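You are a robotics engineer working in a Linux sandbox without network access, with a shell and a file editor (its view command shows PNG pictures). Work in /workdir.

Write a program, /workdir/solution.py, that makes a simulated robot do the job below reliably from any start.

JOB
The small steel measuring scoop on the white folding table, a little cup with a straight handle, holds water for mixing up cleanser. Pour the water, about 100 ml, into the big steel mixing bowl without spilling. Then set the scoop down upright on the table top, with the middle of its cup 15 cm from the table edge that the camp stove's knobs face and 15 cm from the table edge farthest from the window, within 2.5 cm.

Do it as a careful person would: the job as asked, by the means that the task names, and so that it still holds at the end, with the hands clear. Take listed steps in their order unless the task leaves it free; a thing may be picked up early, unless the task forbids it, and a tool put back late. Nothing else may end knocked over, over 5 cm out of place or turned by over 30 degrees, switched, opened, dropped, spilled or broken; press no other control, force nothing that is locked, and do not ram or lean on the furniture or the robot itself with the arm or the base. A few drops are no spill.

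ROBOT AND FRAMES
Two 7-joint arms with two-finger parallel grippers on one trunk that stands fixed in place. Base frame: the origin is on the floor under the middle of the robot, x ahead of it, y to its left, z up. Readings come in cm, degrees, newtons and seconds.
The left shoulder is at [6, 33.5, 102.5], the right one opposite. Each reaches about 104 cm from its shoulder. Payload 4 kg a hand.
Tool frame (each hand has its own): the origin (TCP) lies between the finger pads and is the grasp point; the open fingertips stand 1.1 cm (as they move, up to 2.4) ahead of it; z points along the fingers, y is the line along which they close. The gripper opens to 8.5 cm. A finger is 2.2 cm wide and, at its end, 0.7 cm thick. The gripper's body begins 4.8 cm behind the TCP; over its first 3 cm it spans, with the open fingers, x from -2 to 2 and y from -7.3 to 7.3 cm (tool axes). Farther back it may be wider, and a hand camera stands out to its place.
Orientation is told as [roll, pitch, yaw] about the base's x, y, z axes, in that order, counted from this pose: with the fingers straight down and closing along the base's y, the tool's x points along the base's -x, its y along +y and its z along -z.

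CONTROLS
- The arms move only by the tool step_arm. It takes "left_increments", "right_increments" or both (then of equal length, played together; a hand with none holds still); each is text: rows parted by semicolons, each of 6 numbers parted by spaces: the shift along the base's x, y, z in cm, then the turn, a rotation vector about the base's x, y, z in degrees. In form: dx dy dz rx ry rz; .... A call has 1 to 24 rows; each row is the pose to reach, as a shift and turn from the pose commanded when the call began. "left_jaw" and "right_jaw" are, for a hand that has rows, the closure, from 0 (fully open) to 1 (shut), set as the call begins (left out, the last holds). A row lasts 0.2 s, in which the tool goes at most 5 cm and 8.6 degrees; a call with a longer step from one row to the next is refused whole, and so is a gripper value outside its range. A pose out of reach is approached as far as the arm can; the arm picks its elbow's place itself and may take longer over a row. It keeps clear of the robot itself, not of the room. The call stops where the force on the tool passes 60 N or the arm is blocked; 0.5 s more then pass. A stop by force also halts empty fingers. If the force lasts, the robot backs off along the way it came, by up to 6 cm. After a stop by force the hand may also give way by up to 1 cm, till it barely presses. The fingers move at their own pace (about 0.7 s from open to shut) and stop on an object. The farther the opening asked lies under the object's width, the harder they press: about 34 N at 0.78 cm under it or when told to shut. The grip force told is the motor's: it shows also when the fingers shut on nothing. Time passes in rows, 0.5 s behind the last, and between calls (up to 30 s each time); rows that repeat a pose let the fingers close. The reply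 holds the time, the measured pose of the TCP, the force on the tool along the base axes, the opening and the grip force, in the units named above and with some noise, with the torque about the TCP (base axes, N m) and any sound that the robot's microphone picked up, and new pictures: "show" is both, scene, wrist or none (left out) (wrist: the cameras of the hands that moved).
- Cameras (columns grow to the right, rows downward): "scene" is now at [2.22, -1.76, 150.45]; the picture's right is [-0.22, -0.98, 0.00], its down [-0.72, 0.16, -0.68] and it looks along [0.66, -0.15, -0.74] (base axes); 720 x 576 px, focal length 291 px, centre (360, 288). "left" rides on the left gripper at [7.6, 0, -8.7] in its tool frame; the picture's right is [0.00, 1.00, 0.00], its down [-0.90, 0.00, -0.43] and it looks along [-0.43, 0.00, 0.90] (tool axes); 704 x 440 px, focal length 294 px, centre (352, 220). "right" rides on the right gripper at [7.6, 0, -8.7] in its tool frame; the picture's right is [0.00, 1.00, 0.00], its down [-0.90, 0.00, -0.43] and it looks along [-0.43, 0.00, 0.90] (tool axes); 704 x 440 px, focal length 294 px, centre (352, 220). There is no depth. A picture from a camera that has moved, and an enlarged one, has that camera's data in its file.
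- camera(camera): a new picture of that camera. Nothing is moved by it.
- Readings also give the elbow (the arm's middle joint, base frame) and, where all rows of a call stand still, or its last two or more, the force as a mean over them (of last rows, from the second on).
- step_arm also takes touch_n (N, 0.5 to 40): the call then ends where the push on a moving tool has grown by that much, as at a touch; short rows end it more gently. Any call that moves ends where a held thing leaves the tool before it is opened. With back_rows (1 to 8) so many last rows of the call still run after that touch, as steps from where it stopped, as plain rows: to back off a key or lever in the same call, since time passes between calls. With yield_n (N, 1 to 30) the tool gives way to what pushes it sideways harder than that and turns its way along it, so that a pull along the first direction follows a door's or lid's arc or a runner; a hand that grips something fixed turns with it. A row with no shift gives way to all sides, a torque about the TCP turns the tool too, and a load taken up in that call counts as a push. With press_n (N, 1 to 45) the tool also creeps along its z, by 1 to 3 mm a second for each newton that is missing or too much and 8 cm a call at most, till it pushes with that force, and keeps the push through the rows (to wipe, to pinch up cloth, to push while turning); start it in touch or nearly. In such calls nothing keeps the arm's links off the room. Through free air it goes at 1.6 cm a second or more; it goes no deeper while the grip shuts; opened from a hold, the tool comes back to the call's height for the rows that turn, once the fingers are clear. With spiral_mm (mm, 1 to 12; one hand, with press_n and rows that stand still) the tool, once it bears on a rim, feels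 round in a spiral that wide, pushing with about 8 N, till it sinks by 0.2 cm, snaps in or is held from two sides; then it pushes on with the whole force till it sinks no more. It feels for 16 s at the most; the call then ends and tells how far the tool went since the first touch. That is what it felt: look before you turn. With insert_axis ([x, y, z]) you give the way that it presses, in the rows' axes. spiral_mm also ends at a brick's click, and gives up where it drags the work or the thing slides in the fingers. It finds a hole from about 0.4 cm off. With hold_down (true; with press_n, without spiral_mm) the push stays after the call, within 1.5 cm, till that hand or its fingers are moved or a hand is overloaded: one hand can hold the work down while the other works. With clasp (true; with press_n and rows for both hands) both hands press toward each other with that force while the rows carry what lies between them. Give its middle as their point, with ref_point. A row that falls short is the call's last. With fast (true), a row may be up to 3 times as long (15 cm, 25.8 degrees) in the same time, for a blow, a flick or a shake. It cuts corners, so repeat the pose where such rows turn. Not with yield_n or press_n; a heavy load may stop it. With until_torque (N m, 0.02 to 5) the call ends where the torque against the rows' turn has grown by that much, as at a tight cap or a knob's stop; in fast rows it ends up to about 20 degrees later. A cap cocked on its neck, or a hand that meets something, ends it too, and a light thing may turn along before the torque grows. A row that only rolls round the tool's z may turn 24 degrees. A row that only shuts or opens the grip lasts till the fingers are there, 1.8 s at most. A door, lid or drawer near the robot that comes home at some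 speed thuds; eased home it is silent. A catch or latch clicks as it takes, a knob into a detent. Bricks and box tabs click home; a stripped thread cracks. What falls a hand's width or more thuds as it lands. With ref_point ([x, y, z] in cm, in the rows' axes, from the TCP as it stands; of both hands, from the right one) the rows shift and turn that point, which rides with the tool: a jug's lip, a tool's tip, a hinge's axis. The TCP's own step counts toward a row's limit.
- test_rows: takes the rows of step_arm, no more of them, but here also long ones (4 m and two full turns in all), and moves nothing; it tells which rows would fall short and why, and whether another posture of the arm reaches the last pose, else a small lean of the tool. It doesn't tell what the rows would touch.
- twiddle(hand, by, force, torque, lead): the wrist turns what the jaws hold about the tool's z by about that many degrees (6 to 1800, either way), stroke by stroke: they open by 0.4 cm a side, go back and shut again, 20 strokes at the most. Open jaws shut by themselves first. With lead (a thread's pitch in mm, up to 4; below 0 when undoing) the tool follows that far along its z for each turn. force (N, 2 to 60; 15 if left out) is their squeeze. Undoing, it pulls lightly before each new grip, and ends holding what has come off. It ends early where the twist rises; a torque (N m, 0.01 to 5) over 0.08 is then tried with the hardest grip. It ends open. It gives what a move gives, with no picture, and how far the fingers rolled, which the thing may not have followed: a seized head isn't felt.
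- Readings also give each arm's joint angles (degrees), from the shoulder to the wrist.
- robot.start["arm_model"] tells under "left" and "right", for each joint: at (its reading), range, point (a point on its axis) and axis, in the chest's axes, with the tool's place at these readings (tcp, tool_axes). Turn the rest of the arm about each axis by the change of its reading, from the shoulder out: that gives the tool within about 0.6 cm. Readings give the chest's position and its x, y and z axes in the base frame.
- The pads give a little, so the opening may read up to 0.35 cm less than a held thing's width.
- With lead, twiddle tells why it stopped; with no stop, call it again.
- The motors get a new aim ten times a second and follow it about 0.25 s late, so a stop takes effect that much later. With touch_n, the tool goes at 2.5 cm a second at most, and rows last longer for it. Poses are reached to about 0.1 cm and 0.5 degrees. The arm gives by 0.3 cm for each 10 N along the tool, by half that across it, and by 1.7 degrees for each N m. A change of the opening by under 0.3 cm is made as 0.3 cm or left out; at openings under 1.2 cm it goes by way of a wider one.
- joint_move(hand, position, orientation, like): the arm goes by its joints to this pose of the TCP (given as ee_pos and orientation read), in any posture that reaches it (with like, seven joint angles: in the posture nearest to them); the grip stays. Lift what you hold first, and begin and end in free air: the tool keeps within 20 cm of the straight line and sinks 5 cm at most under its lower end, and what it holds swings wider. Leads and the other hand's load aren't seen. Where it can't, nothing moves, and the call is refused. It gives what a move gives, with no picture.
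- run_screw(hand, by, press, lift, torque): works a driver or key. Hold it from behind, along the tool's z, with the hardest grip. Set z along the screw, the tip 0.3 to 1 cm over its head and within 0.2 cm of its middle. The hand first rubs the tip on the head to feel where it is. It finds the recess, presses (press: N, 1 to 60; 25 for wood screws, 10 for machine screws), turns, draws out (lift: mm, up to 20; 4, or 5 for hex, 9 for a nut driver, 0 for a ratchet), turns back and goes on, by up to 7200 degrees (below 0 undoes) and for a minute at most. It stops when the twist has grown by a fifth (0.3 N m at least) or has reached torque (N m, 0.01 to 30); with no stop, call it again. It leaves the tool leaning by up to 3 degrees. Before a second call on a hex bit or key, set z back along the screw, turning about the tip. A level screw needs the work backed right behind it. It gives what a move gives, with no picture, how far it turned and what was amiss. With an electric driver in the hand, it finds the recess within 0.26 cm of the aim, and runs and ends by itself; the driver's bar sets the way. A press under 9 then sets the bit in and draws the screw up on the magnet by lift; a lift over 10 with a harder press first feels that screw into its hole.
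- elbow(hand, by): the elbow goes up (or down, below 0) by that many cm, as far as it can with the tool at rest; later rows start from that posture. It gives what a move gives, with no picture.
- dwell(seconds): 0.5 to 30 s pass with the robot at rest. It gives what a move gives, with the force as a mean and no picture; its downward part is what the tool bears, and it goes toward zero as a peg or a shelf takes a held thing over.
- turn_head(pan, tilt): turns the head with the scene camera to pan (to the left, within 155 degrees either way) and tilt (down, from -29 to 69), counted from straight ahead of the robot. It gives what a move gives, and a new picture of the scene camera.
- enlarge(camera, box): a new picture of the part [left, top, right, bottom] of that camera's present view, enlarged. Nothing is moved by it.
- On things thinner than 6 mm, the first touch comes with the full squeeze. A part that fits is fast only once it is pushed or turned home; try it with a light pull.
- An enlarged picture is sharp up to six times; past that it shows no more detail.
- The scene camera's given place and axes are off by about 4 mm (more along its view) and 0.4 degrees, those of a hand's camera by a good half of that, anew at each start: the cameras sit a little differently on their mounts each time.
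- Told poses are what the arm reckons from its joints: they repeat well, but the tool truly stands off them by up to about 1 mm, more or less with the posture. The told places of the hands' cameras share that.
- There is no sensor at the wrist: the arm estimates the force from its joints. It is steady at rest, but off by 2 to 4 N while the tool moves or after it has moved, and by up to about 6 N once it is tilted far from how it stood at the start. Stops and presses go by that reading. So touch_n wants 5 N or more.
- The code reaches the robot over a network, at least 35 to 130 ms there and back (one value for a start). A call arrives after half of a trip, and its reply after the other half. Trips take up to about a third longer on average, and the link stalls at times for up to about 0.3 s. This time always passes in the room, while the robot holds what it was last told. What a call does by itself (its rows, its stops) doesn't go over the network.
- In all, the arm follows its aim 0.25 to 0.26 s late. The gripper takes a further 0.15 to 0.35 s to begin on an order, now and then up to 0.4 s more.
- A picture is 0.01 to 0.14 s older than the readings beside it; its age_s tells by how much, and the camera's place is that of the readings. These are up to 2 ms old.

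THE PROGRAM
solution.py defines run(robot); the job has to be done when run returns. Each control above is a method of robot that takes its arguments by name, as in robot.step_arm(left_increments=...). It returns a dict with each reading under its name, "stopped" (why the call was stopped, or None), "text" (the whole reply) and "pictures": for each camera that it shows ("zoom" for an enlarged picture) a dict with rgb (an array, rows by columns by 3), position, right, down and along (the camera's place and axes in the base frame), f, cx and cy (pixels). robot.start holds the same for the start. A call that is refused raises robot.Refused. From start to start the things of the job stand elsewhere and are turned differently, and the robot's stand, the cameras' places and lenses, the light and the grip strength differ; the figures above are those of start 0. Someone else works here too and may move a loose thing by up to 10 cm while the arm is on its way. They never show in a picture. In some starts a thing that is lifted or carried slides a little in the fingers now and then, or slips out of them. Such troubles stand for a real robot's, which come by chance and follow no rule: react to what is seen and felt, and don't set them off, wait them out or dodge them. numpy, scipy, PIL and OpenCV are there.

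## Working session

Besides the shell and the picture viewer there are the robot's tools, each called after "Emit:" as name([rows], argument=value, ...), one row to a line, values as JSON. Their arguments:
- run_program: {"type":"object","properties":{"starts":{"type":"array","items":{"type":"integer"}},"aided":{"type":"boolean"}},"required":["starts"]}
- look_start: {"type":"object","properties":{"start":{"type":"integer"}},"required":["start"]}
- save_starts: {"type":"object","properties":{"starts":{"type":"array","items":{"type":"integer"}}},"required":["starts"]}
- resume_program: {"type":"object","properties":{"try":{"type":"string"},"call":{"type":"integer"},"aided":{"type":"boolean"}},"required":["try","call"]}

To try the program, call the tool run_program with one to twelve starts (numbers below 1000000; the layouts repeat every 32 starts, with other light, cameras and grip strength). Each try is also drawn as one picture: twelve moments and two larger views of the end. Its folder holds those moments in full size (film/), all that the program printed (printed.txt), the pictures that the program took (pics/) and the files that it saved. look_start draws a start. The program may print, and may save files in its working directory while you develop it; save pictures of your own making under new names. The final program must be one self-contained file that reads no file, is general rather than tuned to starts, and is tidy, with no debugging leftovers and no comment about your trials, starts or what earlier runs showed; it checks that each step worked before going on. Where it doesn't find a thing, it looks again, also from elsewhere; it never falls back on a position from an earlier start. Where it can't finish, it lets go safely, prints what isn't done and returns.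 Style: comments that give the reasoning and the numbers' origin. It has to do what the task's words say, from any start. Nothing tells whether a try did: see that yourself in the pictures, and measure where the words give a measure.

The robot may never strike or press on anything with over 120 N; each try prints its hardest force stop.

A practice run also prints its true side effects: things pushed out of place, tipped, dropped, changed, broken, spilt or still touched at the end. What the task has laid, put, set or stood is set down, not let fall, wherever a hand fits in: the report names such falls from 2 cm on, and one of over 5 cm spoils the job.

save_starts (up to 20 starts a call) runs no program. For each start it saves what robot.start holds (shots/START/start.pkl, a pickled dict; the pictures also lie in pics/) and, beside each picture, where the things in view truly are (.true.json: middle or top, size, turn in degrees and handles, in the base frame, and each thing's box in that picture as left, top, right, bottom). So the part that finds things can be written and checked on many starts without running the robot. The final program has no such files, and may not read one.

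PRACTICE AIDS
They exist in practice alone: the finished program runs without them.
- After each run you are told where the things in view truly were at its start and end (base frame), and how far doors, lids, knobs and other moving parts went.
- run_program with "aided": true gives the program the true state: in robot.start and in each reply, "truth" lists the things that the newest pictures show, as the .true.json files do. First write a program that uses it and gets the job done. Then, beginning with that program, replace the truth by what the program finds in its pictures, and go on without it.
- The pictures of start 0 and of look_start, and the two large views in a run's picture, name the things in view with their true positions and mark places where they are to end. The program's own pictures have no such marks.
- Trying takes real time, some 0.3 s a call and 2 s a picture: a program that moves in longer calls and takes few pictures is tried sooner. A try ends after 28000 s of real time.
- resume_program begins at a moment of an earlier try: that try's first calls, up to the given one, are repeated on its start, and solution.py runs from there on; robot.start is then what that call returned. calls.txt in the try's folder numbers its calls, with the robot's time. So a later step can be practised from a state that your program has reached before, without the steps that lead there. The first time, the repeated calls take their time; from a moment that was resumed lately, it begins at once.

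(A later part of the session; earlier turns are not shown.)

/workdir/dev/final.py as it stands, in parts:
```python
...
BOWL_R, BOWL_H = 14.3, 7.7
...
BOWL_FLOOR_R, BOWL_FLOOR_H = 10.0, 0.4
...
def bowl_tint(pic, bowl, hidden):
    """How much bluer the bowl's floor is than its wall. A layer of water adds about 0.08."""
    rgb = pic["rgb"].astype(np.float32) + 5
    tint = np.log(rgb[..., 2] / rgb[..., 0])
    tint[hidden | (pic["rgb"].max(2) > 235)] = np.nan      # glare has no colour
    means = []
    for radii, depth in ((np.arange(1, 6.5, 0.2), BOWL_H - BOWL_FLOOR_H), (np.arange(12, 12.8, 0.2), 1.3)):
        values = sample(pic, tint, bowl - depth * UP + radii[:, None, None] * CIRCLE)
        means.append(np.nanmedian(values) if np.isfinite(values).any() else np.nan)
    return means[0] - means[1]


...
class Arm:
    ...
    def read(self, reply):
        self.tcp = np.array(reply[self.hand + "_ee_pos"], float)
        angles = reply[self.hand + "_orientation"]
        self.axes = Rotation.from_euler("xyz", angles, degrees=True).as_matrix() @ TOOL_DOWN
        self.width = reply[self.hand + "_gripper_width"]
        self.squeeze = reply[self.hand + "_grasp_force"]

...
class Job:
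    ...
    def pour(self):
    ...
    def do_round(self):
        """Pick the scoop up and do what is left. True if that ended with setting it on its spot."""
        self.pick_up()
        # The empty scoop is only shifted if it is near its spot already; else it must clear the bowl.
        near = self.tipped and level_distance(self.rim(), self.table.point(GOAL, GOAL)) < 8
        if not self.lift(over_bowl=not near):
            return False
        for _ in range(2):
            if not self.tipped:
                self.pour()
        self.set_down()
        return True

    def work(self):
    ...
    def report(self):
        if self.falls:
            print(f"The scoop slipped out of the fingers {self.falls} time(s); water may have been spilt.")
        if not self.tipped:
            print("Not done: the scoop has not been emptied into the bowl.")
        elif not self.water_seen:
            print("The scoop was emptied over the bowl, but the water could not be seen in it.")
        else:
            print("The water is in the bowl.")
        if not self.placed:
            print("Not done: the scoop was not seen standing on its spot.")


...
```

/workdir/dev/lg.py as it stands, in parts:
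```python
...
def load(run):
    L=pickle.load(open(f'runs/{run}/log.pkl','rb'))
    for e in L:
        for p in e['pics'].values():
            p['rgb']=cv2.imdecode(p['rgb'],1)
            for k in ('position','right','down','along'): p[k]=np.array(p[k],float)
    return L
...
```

Emit:
run_program(starts=[100,101,102,103,105,106,107,108], aided=true)

```text
start 100: the program ran to its end; ended at 354 s after 234 calls; force stops 0; side effects: berry skin on the floor; spilled 19 ml or g; berry skin was pushed out of place; berry skin was pushed out of place; something was spilt; picture: runs/030_start100/film.png
truly, at the start (base frame, cm): measuring cup middle [47.7, 4.8, 76.6], turned 135.0 degrees; steel mixing bowl middle [70.4, -19.7, 77.9], turned -141.0 degrees; glass pot lid middle [72.3, 30.9, 103.9], turned -97.0 degrees; stock pot middle [72.4, 30.7, 92.0], turned -45.0 degrees; left wind shield middle [62.5, 47.4, 90.1], turned to 0.0 degrees (shut 90.0, open 0.0); berry skin middle [45.6, -2.3, 74.2], turned -5.0 degrees; left burner knob middle [64.8, 15.4, 78.8], turned to 0.0 degrees (shut 0.0, open 160.0)
truly, at the end (base frame, cm): measuring cup middle [44.4, 6.7, 76.6], turned -106.0 degrees; steel mixing bowl middle [70.4, -19.7, 77.9], turned -141.0 degrees; berry skin middle [49.1, -9.9, 74.2], turned 73.0 degrees; left wind shield middle [62.5, 47.4, 90.1], turned to 0.0 degrees (shut 90.0, open 0.0); igniter button middle [71.4, 9.2, 79.2], slid to -0.0 (shut 0.0, open 0.6); left burner knob middle [64.8, 15.4, 78.8], turned to 0.0 degrees (shut 0.0, open 160.0)
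truly, parts that move: left wind shield turns from 90 (shut) to 0 (open) degrees: 0 at the start, 0 to 0 on the way, 0 at the end; left burner knob turns from 0 (shut) to 160 (open) degrees: 0 at the start, 0 to 0 on the way, 0 at the end; igniter button slides from 0 (shut) to 6 (open) mm: -0 at the start, -0 to -0 on the way, -0 at the end; right burner knob turns from 0 (shut) to 160 (open) degrees: 0 at the start, 0 to 0 on the way, 0 at the end; right wind shield turns from 90 (shut) to 0 (open) degrees: 0 at the start, 0 to 0 on the way, 0 at the end
SETUP want -51 got 305.0 [15.  9.]
The scoop stands 15.1 cm from the knobs' edge and 14.8 cm from the edge farthest from the window.
The scoop slipped out of the fingers 2 time(s); water may have been spilt.
The water is in the bowl.

start 101: the program ran to its end; ended at 144 s after 85 calls; force stops 0; side effects: none; picture: runs/030_start101/film.png
truly, at the start (base frame, cm): measuring cup middle [42.0, 11.0, 76.6], turned 135.0 degrees; steel mixing bowl middle [71.5, -12.9, 77.9], turned -42.0 degrees; glass pot lid middle [75.9, 34.5, 103.9], turned -97.0 degrees; left burner knob middle [68.3, 19.0, 78.8], turned to 0.0 degrees (shut 0.0, open 160.0); stock pot middle [75.9, 34.3, 92.0], turned -45.0 degrees; left wind shield middle [66.0, 50.9, 90.1], turned to 0.0 degrees (shut 90.0, open 0.0); berry skin middle [49.1, 1.3, 74.2], turned -5.0 degrees; igniter button middle [74.9, 12.7, 79.2], slid to -0.0 (shut 0.0, open 0.6); stove grate middle [82.9, 27.4, 81.4], turned -45.0 degrees; camp stove middle [83.3, 26.8, 78.6], turned -45.0 degrees; right burner knob middle [81.1, 6.2, 78.8], turned to 0.0 degrees (shut 0.0, open 160.0)
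truly, at the end (base frame, cm): measuring cup middle [48.8, 18.3, 76.6], turned 95.0 degrees; steel mixing bowl middle [71.5, -12.9, 77.9], turned -42.0 degrees; berry skin middle [49.1, 1.3, 74.2], turned -5.0 degrees; igniter button middle [74.9, 12.7, 79.2], slid to -0.0 (shut 0.0, open 0.6); left burner knob middle [68.3, 19.0, 78.8], turned to 0.0 degrees (shut 0.0, open 160.0)
truly, parts that move: left burner knob turns from 0 (shut) to 160 (open) degrees: 0 at the start, 0 to 0 on the way, 0 at the end; left wind shield turns from 90 (shut) to 0 (open) degrees: 0 at the start, 0 to 0 on the way, 0 at the end; igniter button slides from 0 (shut) to 6 (open) mm: -0 at the start, -0 to -0 on the way, -0 at the end; right burner knob turns from 0 (shut) to 160 (open) degrees: 0 at the start, 0 to 0 on the way, 0 at the end; right wind shield turns from 90 (shut) to 0 (open) degrees: 0 at the start, 0 to 0 on the way, 0 at the end
SETUP want 12 got 13.0 [28. 18.]
The scoop stands 15.0 cm from the knobs' edge and 14.9 cm from the edge farthest from the window.
The water is in the bowl.

start 102: the program ran to its end; ended at 284 s after 167 calls; force stops 0; side effects: none; picture: runs/030_start102/film.png
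truly, at the start (base frame, cm): measuring cup middle [57.8, -5.5, 76.6], turned 135.0 degrees; steel mixing bowl middle [78.1, -24.1, 77.9], turned -38.0 degrees
truly, at the end (base frame, cm): measuring cup middle [47.6, 2.9, 76.6], turned -111.0 degrees; steel mixing bowl middle [78.1, -24.1, 77.9], turned -38.0 degrees; berry skin middle [49.1, -5.8, 74.2], turned -5.0 degrees; igniter button middle [74.9, 5.7, 79.2], slid to -0.0 (shut 0.0, open 0.6); left burner knob middle [68.3, 11.9, 78.8], turned to 0.0 degrees (shut 0.0, open 160.0)
truly, parts that move: igniter button slides from 0 (shut) to 6 (open) mm: -0 at the start, -0 to -0 on the way, -0 at the end; right burner knob turns from 0 (shut) to 160 (open) degrees: 0 at the start, 0 to 0 on the way, 0 at the end; left burner knob turns from 0 (shut) to 160 (open) degrees: 0 at the start, 0 to 0 on the way, 0 at the end; left wind shield turns from 90 (shut) to 0 (open) degrees: 0 at the start, 0 to 0 on the way, 0 at the end; right wind shield turns from 90 (shut) to 0 (open) degrees: 0 at the start, 0 to 0 on the way, 0 at the end
SETUP want -45 got 316.0 [16. 22.]
The scoop stands 14.8 cm from the knobs' edge and 15.0 cm from the edge farthest from the window.
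The water is in the bowl.

start 103: the program ran to its end; ended at 189 s after 112 calls; force stops 0; side effects: none; picture: runs/030_start103/film.png
truly, at the start (base frame, cm): measuring cup middle [53.4, -5.8, 76.6], turned 135.0 degrees; steel mixing bowl middle [75.6, -17.3, 77.9], turned -45.0 degrees; glass pot lid middle [72.3, 38.0, 103.9], turned -97.0 degrees; berry skin middle [45.6, 4.8, 74.2], turned -5.0 degrees; left burner knob middle [64.8, 22.5, 78.8], turned to 0.0 degrees (shut 0.0, open 160.0); stock pot middle [72.4, 37.8, 92.0], turned -45.0 degrees; igniter button middle [71.4, 16.3, 79.2], slid to -0.0 (shut 0.0, open 0.6); shop towel middle [77.6, -12.8, 74.0], its own corners [[59.3, -12.1, 74.1], [78.4, -31.2, 74.2], [96.0, -13.5, 74.1], [76.9, 5.5, 74.1]], 100% lying open
truly, at the end (base frame, cm): measuring cup middle [45.3, 21.6, 76.6], turned 98.0 degrees; steel mixing bowl middle [75.6, -17.3, 77.9], turned -45.0 degrees; berry skin middle [45.6, 4.8, 74.2], turned -5.0 degrees; left wind shield middle [62.5, 54.4, 90.1], turned to 0.0 degrees (shut 90.0, open 0.0); igniter button middle [71.4, 16.3, 79.2], slid to -0.0 (shut 0.0, open 0.6); left burner knob middle [64.8, 22.5, 78.8], turned to 0.0 degrees (shut 0.0, open 160.0)
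truly, parts that move: left burner knob turns from 0 (shut) to 160 (open) degrees: 0 at the start, 0 to 0 on the way, 0 at the end; igniter button slides from 0 (shut) to 6 (open) mm: -0 at the start, -0 to -0 on the way, -0 at the end; left wind shield turns from 90 (shut) to 0 (open) degrees: 0 at the start, 0 to 0 on the way, 0 at the end; right burner knob turns from 0 (shut) to 160 (open) degrees: 0 at the start, 0 to 0 on the way, 0 at the end; right wind shield turns from 90 (shut) to 0 (open) degrees: 0 at the start, 0 to 0 on the way, 0 at the end
SETUP want 85 got 85.0 [27. 11.]
The scoop stands 15.0 cm from the knobs' edge and 15.1 cm from the edge farthest from the window.
The water is in the bowl.

start 105: the program ran to its end; ended at 182 s after 112 calls; force stops 0; side effects: none; picture: runs/030_start105/film.png
truly, at the start (base frame, cm): measuring cup middle [55.5, -5.4, 76.6], turned 135.0 degrees; steel mixing bowl middle [77.0, -21.6, 77.9], turned -44.0 degrees; glass pot lid middle [72.3, 30.9, 103.9], turned -97.0 degrees; left burner knob middle [64.8, 15.4, 78.8], turned to 0.0 degrees (shut 0.0, open 160.0); stock pot middle [72.4, 30.7, 92.0], turned -45.0 degrees; berry skin middle [45.6, -2.3, 74.2], turned -5.0 degrees; igniter button middle [71.4, 9.2, 79.2], slid to -0.0 (shut 0.0, open 0.6)
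truly, at the end (base frame, cm): measuring cup middle [44.6, 14.8, 76.6], turned 98.0 degrees; steel mixing bowl middle [77.0, -21.6, 77.9], turned -44.0 degrees; berry skin middle [45.6, -2.3, 74.2], turned -5.0 degrees; left wind shield middle [62.5, 47.3, 90.1], turned to 0.0 degrees (shut 90.0, open 0.0); igniter button middle [71.4, 9.2, 79.2], slid to -0.0 (shut 0.0, open 0.6); left burner knob middle [64.8, 15.4, 78.8], turned to 0.0 degrees (shut 0.0, open 160.0)
truly, parts that move: left burner knob turns from 0 (shut) to 160 (open) degrees: 0 at the start, 0 to 0 on the way, 0 at the end; igniter button slides from 0 (shut) to 6 (open) mm: -0 at the start, -0 to -0 on the way, -0 at the end; left wind shield turns from 90 (shut) to 0 (open) degrees: 0 at the start, 0 to 0 on the way, 0 at the end; right burner knob turns from 0 (shut) to 160 (open) degrees: 0 at the start, 0 to 0 on the way, 0 at the end; right wind shield turns from 90 (shut) to 0 (open) degrees: 0 at the start, 0 to 0 on the way, 0 at the end
SETUP want 82 got 84.0 [28.  9.]
The scoop stands 15.0 cm from the knobs' edge and 14.7 cm from the edge farthest from the window.
The water is in the bowl.

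start 106: the program ran to its end; ended at 144 s after 83 calls; force stops 0; side effects: spilled 39 ml or g; spilled 7 ml, which were soaked up; something was spilt; picture: runs/030_start106/film.png
truly, at the start (base frame, cm): measuring cup middle [65.7, 1.6, 76.6], turned 135.0 degrees; steel mixing bowl middle [75.6, -24.4, 77.9], turned -45.0 degrees; glass pot lid middle [72.3, 30.9, 103.9], turned -97.0 degrees; left burner knob middle [64.8, 15.4, 78.8], turned to 0.0 degrees (shut 0.0, open 160.0); stock pot middle [72.4, 30.7, 92.0], turned -45.0 degrees; berry skin middle [45.6, -2.3, 74.2], turned -5.0 degrees; left wind shield middle [62.5, 47.4, 90.1], turned to 0.0 degrees (shut 90.0, open 0.0); igniter button middle [71.4, 9.2, 79.2], slid to -0.0 (shut 0.0, open 0.6); stove grate middle [79.4, 23.8, 81.4], turned -45.0 degrees
truly, at the end (base frame, cm): measuring cup middle [41.8, 8.9, 76.6], turned -159.0 degrees; steel mixing bowl middle [75.6, -24.4, 77.9], turned -45.0 degrees; berry skin middle [45.6, -2.3, 74.2], turned -5.0 degrees; left wind shield middle [62.5, 47.4, 90.1], turned to 0.0 degrees (shut 90.0, open 0.0); igniter button middle [71.4, 9.2, 79.2], slid to -0.0 (shut 0.0, open 0.6); left burner knob middle [64.8, 15.4, 78.8], turned to 0.0 degrees (shut 0.0, open 160.0)
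truly, parts that move: left burner knob turns from 0 (shut) to 160 (open) degrees: 0 at the start, 0 to 0 on the way, 0 at the end; left wind shield turns from 90 (shut) to 0 (open) degrees: 0 at the start, 0 to 0 on the way, 0 at the end; igniter button slides from 0 (shut) to 6 (open) mm: -0 at the start, -0 to -0 on the way, -0 at the end; right burner knob turns from 0 (shut) to 160 (open) degrees: 0 at the start, 0 to 0 on the way, 0 at the end; right wind shield turns from 90 (shut) to 0 (open) degrees: 0 at the start, 0 to 0 on the way, 0 at the end
SETUP Dropped()
SETUP want -49 got 167.0 [35. 18.]
The scoop stands 15.1 cm from the knobs' edge and 15.0 cm from the edge farthest from the window.
The water is in the bowl.

start 107: the program ran to its end; ended at 170 s after 107 calls; force stops 0; side effects: spilled 23 ml or g; something was spilt; picture: runs/030_start107/film.png
truly, at the start (base frame, cm): measuring cup middle [52.4, 12.6, 76.6], turned 135.0 degrees; steel mixing bowl middle [75.5, -17.2, 77.9], turned -50.0 degrees
truly, at the end (base frame, cm): measuring cup middle [45.8, 12.2, 76.6], turned -158.0 degrees; steel mixing bowl middle [75.5, -17.2, 77.9], turned -50.0 degrees; berry skin middle [48.9, 1.1, 74.2], turned -6.0 degrees; igniter button middle [74.9, 12.7, 79.2], slid to -0.0 (shut 0.0, open 0.6); left burner knob middle [68.3, 19.0, 78.8], turned to 0.0 degrees (shut 0.0, open 160.0)
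truly, parts that move: igniter button slides from 0 (shut) to 6 (open) mm: -0 at the start, -0 to -0 on the way, -0 at the end; right burner knob turns from 0 (shut) to 160 (open) degrees: 0 at the start, 0 to 0 on the way, 0 at the end; left burner knob turns from 0 (shut) to 160 (open) degrees: 0 at the start, 0 to 0 on the way, 0 at the end; left wind shield turns from 90 (shut) to 0 (open) degrees: 0 at the start, 0 to 0 on the way, 0 at the end; right wind shield turns from 90 (shut) to 0 (open) degrees: 0 at the start, 0 to 0 on the way, 0 at the end
SETUP Dropped()
SETUP want 166 got 166.0 [23. 10.]
The scoop stands 15.2 cm from the knobs' edge and 15.3 cm from the edge farthest from the window.
The water is in the bowl.

start 108: the program ran to its end; ended at 205 s after 115 calls; force stops 0; side effects: none; picture: runs/030_start108/film.png
truly, at the start (base frame, cm): measuring cup middle [70.7, 2.0, 76.6], turned 135.0 degrees; steel mixing bowl middle [86.2, -20.8, 77.9], turned -45.0 degrees; glass pot lid middle [82.9, 34.5, 103.9], turned -97.0 degrees; left burner knob middle [75.4, 19.0, 78.8], turned to 0.0 degrees (shut 0.0, open 160.0); berry skin middle [56.2, 1.3, 74.2], turned -5.0 degrees; stock pot middle [83.0, 34.3, 92.0], turned -45.0 degrees; left wind shield middle [73.1, 50.9, 90.1], turned to 0.0 degrees (shut 90.0, open 0.0); igniter button middle [82.0, 12.7, 79.2], slid to -0.0 (shut 0.0, open 0.6)
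truly, at the end (base frame, cm): measuring cup middle [56.7, 18.3, 76.6], turned 83.0 degrees; steel mixing bowl middle [86.2, -20.8, 77.9], turned -45.0 degrees; berry skin middle [56.2, 1.3, 74.2], turned -5.0 degrees; berry skin middle [53.6, 0.1, 74.0], turned -4.0 degrees; igniter button middle [82.0, 12.7, 79.2], slid to -0.0 (shut 0.0, open 0.6); left burner knob middle [75.4, 19.0, 78.8], turned to 0.0 degrees (shut 0.0, open 160.0)
truly, parts that move: left burner knob turns from 0 (shut) to 160 (open) degrees: 0 at the start, 0 to 0 on the way, 0 at the end; left wind shield turns from 90 (shut) to 0 (open) degrees: 0 at the start, 0 to 0 on the way, 0 at the end; igniter button slides from 0 (shut) to 6 (open) mm: -0 at the start, -0 to -0 on the way, -0 at the end; right burner knob turns from 0 (shut) to 160 (open) degrees: 0 at the start, 0 to 0 on the way, 0 at the end; right wind shield turns from 90 (shut) to 0 (open) degrees: 0 at the start, 0 to 0 on the way, 0 at the end
SETUP want 79 got 80.0 [22. 16.]
The scoop stands 15.1 cm from the knobs' edge and 14.9 cm from the edge farthest from the window.
The water is in the bowl.
```

```bash
cd /workdir; python3 dev/an.py 030 | cut -c1-260
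```

```text
030_start100 t 353.5 goal err 0.5 tilt 0 slide (9.6, 1) grip (63, 49) | SETUP want -51 got 305.0 [15.  9.]  15.1  14.8  The scoop slipped out of the fingers 2 time(s); water may have been spilt. The water is in the bowl. 
     136 do_round/lift/carry STOP stopped in row 12 (right hand): the held thing left the tool; the commanded pose is now th
     138 do_round/lift/carry/ensure/feel_hold/tighten t197.0 cup moved [45.2, 0.7, 77.0] -74.0 -> [45.5, -3.1, 76.9] -75.0 tcp [42.  6. 84.]
     139 let_go t198.6 cup moved [45.5, -3.1, 76.9] -75.0 -> [45.9, -8.1, 76.9] -77.0 tcp [42.  6. 84.]
     140 let_go/back_out t201.4 cup moved [45.9, -8.1, 76.9] -77.0 -> [47.7, -11.2, 76.6] -69.0 tcp [43.  2. 92.]
     182 do_round/lift/carry STOP stopped in row 16 (right hand): the held thing left the tool; the commanded pose is now th
030_start101 t 143.5 goal err 0.4 tilt 0 slide (0.2, 1) grip (63, 49) | SETUP want 12 got 13.0 [28. 18.]  15.0  14.9  The water is in the bowl. 
030_start102 t 283.0 goal err 0.4 tilt 0 slide (0.5, -1) grip (63, 155) | SETUP want -45 got 316.0 [16. 22.]  14.8  15.0  The water is in the bowl. 
030_start103 t 187.6 goal err 0.4 tilt 0 slide (0.2, 0) grip (63, 155) | SETUP want 85 got 85.0 [27. 11.]  15.0  15.1  The water is in the bowl. 
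030_start105 t 180.9 goal err 0.8 tilt 0 slide (0.4, 2) grip (64, 154) | SETUP want 82 got 84.0 [28.  9.]  15.0  14.7  The water is in the bowl. 
030_start106 t 142.7 goal err 0.2 tilt 0 slide (9.8, 2) grip (64, 154) | SETUP Dropped() SETUP want -49 got 167.0 [35. 18.]  15.1  15.0  The water is in the bowl. 
     23 carry STOP stopped in row 18 (right hand): the held thing left the tool; the commanded pose is now th
030_start107 t 169.3 goal err 0.5 tilt 0 slide (10.0, 0) grip (62, 49) | SETUP Dropped() SETUP want 166 got 166.0 [23. 10.]  15.2  15.3  The water is in the bowl. 
     47 lift/carry STOP stopped in row 15 (right hand): the held thing left the tool; the commanded pose is now th
030_start108 t 204.1 goal err 0.5 tilt 0 slide (0.3, 3) grip (62, 155) | SETUP want 79 got 80.0 [22. 16.]  15.1  14.9  The water is in the bowl. 
```

```bash
cd /workdir; python3 - <<'EOF'
import sys,pickle,numpy as np; sys.path.insert(0,'dev')
from per import tool_pose
for r,idx in (('030_start100',(136,182)),('030_start106',(23,)),('030_start107',(47,)),('029_start104',(20,))):
    L=pickle.load(open('runs/'+r+'/log.pkl','rb'))
    for k in idx:
        print(r,k)
        last=None
        for i,e in enumerate(L[:k+2]):
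            if e.get('right_ee_pos'): last=e
            if i>=k-5 and e.get('right_ee_pos'):
                c=e['T']['measuring cup']; H=(e.get('state') or {}).get('hold')
                print('  ',i,e['tag'][-22:],e['t'],np.round(e['right_ee_pos'],1),'w',e['right_gripper_width'],'F',e['right_grasp_force'],c['centre'],c['tilt'],H and (np.round(H['rim'],1).tolist(),int(H['dip']),int(H['handle'])))
EOF
```

```text
030_start100 136
   132 _round/pick_up/tighten 189.6 [42.1  6.5 76.8] w 7.72 F 17.6 [44.5, 2.9, 76.6] 0 ([0.9, 0.2, -2.2], 63, -155)
   134 do_round/lift/carry 191.6 [42.1  6.4 78.3] w 7.72 F 17.8 [44.5, 2.8, 78.0] 1 ([0.9, 0.2, -2.1], 64, -155)
   136 do_round/lift/carry 194.8 [42.   6.5 83.6] w 7.31 F 0.0 [43.5, 3.9, 76.9] 2 ([1.0, 0.2, -2.1], 63, -155)
   137 ound/lift/carry/ensure 195.9 [42.   6.5 83.6] w 7.31 F 0.1 [45.2, 0.7, 77.0] 1 ([1.0, 0.2, -2.1], 63, -155)
030_start100 182
   178 _round/pick_up/tighten 254.9 [46.2 -7.  76.8] w 7.72 F 18.5 [47.7, -11.1, 76.6] 0 ([1.0, 0.2, -2.3], 63, -154)
   180 do_round/lift/carry 256.9 [46.1 -6.9 78.3] w 7.72 F 18.3 [47.6, -11.0, 77.9] 3 ([1.0, 0.2, -2.1], 62, -154)
   182 do_round/lift/carry 260.8 [46.2 -6.9 85.6] w 7.48 F 0.2 [48.2, -6.3, 76.7] 1 ([1.0, 0.2, -2.1], 61, -154)
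   183 ound/lift/carry/ensure 261.9 [46.2 -6.9 85.6] w 7.48 F 0.1 [48.4, -6.6, 76.6] 0 ([1.0, 0.2, -2.1], 61, -154)
030_start106 23
   19 lift/carry 35.5 [68.7 -1.4 78.3] w 7.73 F 19.4 [65.8, 1.6, 78.3] 4 ([1.0, 0.2, -2.2], 64, 154)
   21 lift/carry 40.2 [68.7 -1.5 86. ] w 7.73 F 19.6 [65.8, 1.5, 86.2] 1 ([1.1, 0.2, -2.7], 67, 154)
   23 carry 44.7 [59.9  1.3 86. ] w 7.17 F 0.0 [58.7, -0.5, 76.7] 2 ([1.1, 0.2, -2.7], 66, 154)
   24 carry/ensure 45.8 [59.9  1.2 86. ] w 7.17 F 0.0 [58.5, -0.5, 76.6] 0 ([1.1, 0.2, -2.7], 66, 154)
030_start107 47
   43 pick_up/tighten 66.5 [51.2  8.9 76.8] w 7.8 F 20.1 [47.8, 11.0, 76.6] 0 ([0.9, -0.2, -2.0], 63, 154)
   45 lift/carry 68.6 [51.3  9.  78.3] w 7.8 F 20.3 [47.9, 11.1, 78.1] 1 ([0.9, -0.2, -2.0], 63, 154)
   47 lift/carry 72.8 [51.2  8.9 85.4] w 7.39 F 0.6 [47.6, 5.6, 76.8] 2 ([0.9, -0.2, -2.0], 63, 154)
   48 lift/carry/ensure 73.9 [51.2  8.9 85.3] w 7.39 F 0.1 [47.0, 5.8, 76.6] 0 ([0.9, -0.2, -2.0], 63, 154)
029_start104 20
   16 _round/pick_up/tighten 26.3 [74.5  6.9 76.9] w 7.92 F 17.7 [71.4, 9.3, 76.6] 0 ([0.9, 0.0, -2.2], 55, 59)
   18 do_round/lift/carry 28.2 [74.6  6.9 78.4] w 7.92 F 17.5 [71.4, 9.3, 78.2] 1 ([0.9, 0.0, -2.1], 54, 59)
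   20 do_round/lift/carry 30.8 [74.5  6.8 82.1] w 7.32 F 0.1 [71.6, 9.5, 76.6] 0 ([0.9, 0.0, -2.0], 54, 59)
   21 ound/lift/carry/ensure 31.9 [74.5  6.8 82.1] w 7.32 F 0.0 [71.6, 9.5, 76.6] 0 ([0.9, 0.0, -2.0], 54, 59)
```

```bash
cd /workdir; python3 -m pyflakes dev/final.py 2>&1 | head; awk 'length>106{print FILENAME": "FNR": "length}' dev/final.py; grep -n -i -E 'start [0-9]|trial|run [0-9]|debug|truth|open\(|TODO' dev/final.py; diff dev/final_027.py dev/final.py
```

```text
python3.13: No module named pyflakes
dev/final.py: 457: 107
dev/final.py: 925: 107
9a10
> from contextlib import suppress
26c27,29
< STOVE_H, KNOB_H, KNOB_OUT = 10.0, 7.0, 2.3
---
> STOVE_H, KNOB_H, KNOB_OUT, KNOB_R = 10.0, 7.0, 2.3, 2.1
> IGNITER_H, IGNITER_R = 5.2, 0.8
> KNOB_PITCH = 9.1                       # a knob sits this far to either side of the igniter
43,44c46,48
< # The rim's middle lies this far ahead of and above the TCP in the grip: as deep as the palm
< # (4.8 cm behind the TCP) allows, so that the cup can slide by 3.5 cm before it leaves the pads.
---
> # The rim's middle in the tool frame. Here the rim bears on the pads' rear corner and the fingertips
> # curl on to the wall: two contacts a finger, so the cup cannot swing. Any deeper, its taper would
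> # squeeze it out over the pads' edge. It clears the palm and can slide 3.5 cm before it is lost.
138c142,143
<     farthest from the window, toward the stove, whose front stands `stove` cm in.
---
>     farthest from the window, toward the stove. Its front stands `stove` cm in, and its igniter
>     `igniter` cm along.
142c147,148
<     stove: float = np.inf
---
>     stove: float = np.nan
>     igniter: float = np.nan
332c338,344
<     return replace(table, stove=depth[dark.argmax()]) if dark.any() else None
---
>     if not dark.any():
>         return None
>     stove = depth[dark.argmax()]
>     # The igniter is the one red thing on the stove's front, and it tells where the knobs are.
>     along = np.arange(0, TABLE_WIDTH, 0.2)
>     rgb = sample(pic, blur(pic["rgb"], 1.5), table.point(along[None], stove - 0.7, IGNITER_H))[0]
>     return replace(table, stove=stove, igniter=along[np.nanargmax(rgb[:, 0] - 1.5 * rgb[:, 1])])
380c392
<     field = edge_field(pic, 0.12 * pixels_per_cm(pic, cup), 0.012)
---
>     field = edge_field(pic, 0.08 * pixels_per_cm(pic, cup), 0.006)
384,385c396,399
<     offset = half[:, None] * heading(az + 90)[:, None]
<     scores = np.minimum(*[outline_score(pic, field, spine + s * offset, 0.7) for s in (1, -1)])
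---
>     aside = heading(az + 90)[:, None]
>     scores = np.max([np.minimum(*[outline_score(pic, field, spine + (shift + edge[:, None]) * aside, 0.7)
>                                   for edge in (half, -half)])
>                      for shift in (-0.2, 0, 0.2)], 0)      # the cup's place is no surer than that
387c401,402
<     return az[best] if scores[best] > SEEN else None
---
>     # Steel against the bowl's steel scores only 0.5; a round thing with no handle stays under 0.3.
>     return az[best] if scores[best] > 0.45 else None
410c425
<     """The hold as the picture shows it, to about 0.5 cm and 5 degrees; or None.
---
>     """The hold as the picture shows it, to about 0.5 cm and 5 degrees.
416c431
<     for spread, ranges in ((2.5, [(-2, 3.6, 0.15), (-3.2, 2, 0.2), (-25, 25, 5)]),
---
>     for spread, ranges in ((1.5, [(-2, 3.6, 0.15), (-3.4, 2, 0.2), (-25, 25, 5)]),
418c433
<         field = edge_field(pic, spread, 0.02)
---
>         field = edge_field(pic, spread, 0.035)
428,429c443,444
<         # The water's edge looks like a rim that has slid down, and the floor may be too dark to
<         # tell the pivot: in doubt, the hold is as it was.
---
>         # The floor lies in shade and under water, so it counts half. The water's edge looks as good
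>         # as a rim that has slid down, so a slide has to score 0.1 more than the hold as it was.
431,434c446,447
<         i = (rim + floor - 0.1 * np.minimum(slide, 2) - 0.005 * abs(dip - hold.dip)).argmax()
<         best = tries[i]
<     if rim[i] < SEEN:
<         return None
---
>         change = 0.05 * np.minimum(slide, 2) + 0.002 * abs(dip - hold.dip)
>         best = tries[(rim + 0.5 * floor - change).argmax()]
463a477,478
>     from_igniter = abs((points - table.corner) @ table.along - table.igniter)
>     beside_controls = np.minimum(from_igniter - IGNITER_R, abs(from_igniter - KNOB_PITCH) - KNOB_R)
468c483
<                    outside(-behind - KNOB_OUT, height - KNOB_H),
---
>                    outside(-behind - KNOB_OUT, height - KNOB_H, beside_controls),
485,487c500,502
<         # camera looks straight into the cup, an easy reach, and a handle that is out of the way of
<         # pouring to the right, which keeps the right arm's wrist on the side away from the stove.
<         cost = (4 * max(0, 1.2 - gap) + abs(dip - 55) / 25 + max(0, reach - EASY_REACH) / 2
---
>         # camera looks straight down, an easy reach, and a handle that is out of the way of pouring
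>         # to the right, which keeps the right arm's wrist on the side away from the stove.
>         cost = (4 * max(0, 1.2 - gap) + abs(dip - 65) / 25 + max(0, reach - EASY_REACH) / 2
490c505
<         if gap > -0.5:                # the knobs are modelled as one rail, which errs on the safe side
---
>         if gap > 0.25:                # half the spacing of the hand's points
682c697
<         self.hold = find_hold(pic, self.arm.tcp, self.arm.axes, self.hold) or self.hold
---
>         self.hold = find_hold(pic, self.arm.tcp, self.arm.axes, self.hold)
720c735
<             if seen is not None and np.linalg.norm(seen.rim - hold.rim) < 1.5:
---
>             if np.linalg.norm(seen.rim - hold.rim) < 1.5:
727c742
<         """Take the scoop and lift it just off the table."""
---
>         """Close the fingers on the standing scoop, looking for it anew after each miss."""
733,734d747
<                     self.carry(self.rim() + 1.5 * UP, step=0.6)
<                     self.check_hold()
740,748c753,767
<     def raise_scoop(self):
<         """Lift it to carrying height; if it slid halfway out of the pads, stand it back instead."""
<         before, low = self.hold, self.rim()
<         self.carry(at_height(low, CARRY_Z), step=0.8)
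<         self.check_hold()
<         if np.linalg.norm(self.hold.rim - before.rim) < 1.7 and abs(self.hold.dip - before.dip) < 18:
<             return True
<         self.stand_at(low)
<         return False
---
>     def lift(self, over_bowl):
>         """Lift it just off the table, then over the bowl's height if asked, checking at each stage.
> 
>         If it has used up half its room to slide, it is stood back for a new grip and False is
>         returned. While it is low that is cheap, so less is put up with.
>         """
>         first, low = self.hold, self.rim()
>         stages = [(low[2] + 1.5, 1.0), (CARRY_Z, 1.7)]
>         for z, limit in stages if over_bowl else stages[:1]:
>             self.carry(at_height(low, z), step=0.7)
>             self.check_hold()
>             if np.linalg.norm(self.hold.rim - first.rim) > limit or abs(self.hold.dip - first.dip) > 18:
>                 self.stand_at(low)
>                 return False
>         return True
754a774,776
>     def is_aloft(self):
>         return self.rim()[2] > TABLE_Z + BOWL_H + 2
> 
833c855
<             self.carry(at_height(place, TABLE_Z + CUP_H + height), step=2.0)
---
>             self.carry(at_height(place, min(self.rim()[2], TABLE_Z + CUP_H + height)), step=2.0)
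848c870
<         if self.rim()[2] > CARRY_Z - 4:
---
>         if self.is_aloft():
860c882
<         if not near and not self.raise_scoop():
---
>         if not self.lift(over_bowl=not near):
889c911
<         """Stand the scoop on the table if it is still held, and lift the hand clear."""
---
>         """Stand a held scoop on its spot, or else right where it is, and lift the hand clear."""
890a913,915
>             if self.hold is not None and self.is_aloft():
>                 with suppress(Trouble):
>                     self.set_down()
892,894c917
<                 self.set_down()
<         except Trouble:
<             self.stand_at(self.rim())
---
>                 self.stand_at(self.rim())
```

```bash
cd /workdir; python3 - <<'EOF'
p='dev/final.py'; s=open(p).read()
def rep(a,b):
    global s
    assert s.count(a)==1,(s.count(a),a)
    s=s.replace(a,b)
rep('''        for _ in range(2):
            if not self.tipped:
                self.pour()
''','''        if not self.tipped:
            self.pour()
            if not (self.tipped and self.water_seen):
                self.pour()
''')
rep('''    for radii, depth in ((np.arange(1, 6.5, 0.2), BOWL_H - BOWL_FLOOR_H), (np.arange(12, 12.8, 0.2), 1.3)):
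''','''    for radii, depth in ((np.arange(1, 6.5, 0.2), BOWL_H - BOWL_FLOOR_H),
                         (np.arange(12, 12.8, 0.2), 1.3)):
''')
rep('''            print(f"The scoop slipped out of the fingers {self.falls} time(s); water may have been spilt.")
''','''            print(f"The scoop slipped out of the fingers {self.falls} time(s): water may be spilt.")
''')
rep('''        If it has used up half its room to slide, it is stood back for a new grip and False is
        returned. While it is low that is cheap, so less is put up with.
''','''        If it has used up half its room to slide, it is stood back for a new grip and False is
        returned. Just off the table that is safer still, so there 1 cm of sliding is enough.
''')
open(p,'w').write(s)
EOF
cp dev/final.py solution.py; python3 -c "
import ast,sys
src=open('/workdir/solution.py').read(); t=ast.parse(src)
names=[n.id for n in ast.walk(t) if isinstance(n,ast.Name) and isinstance(n.ctx,ast.Load)]+[n.attr for n in ast.walk(t) if isinstance(n,ast.Attribute)]
defs=[n.name for n in ast.walk(t) if isinstance(n,(ast.FunctionDef,ast.ClassDef))]+[x.id for n in t.body if isinstance(n,ast.Assign) for tt in n.targets for x in ast.walk(tt) if isinstance(x,ast.Name)]
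print('unused:',[d for d in defs if d not in names])"
```

```text
unused: ['run', '__init__', '__init__']
```

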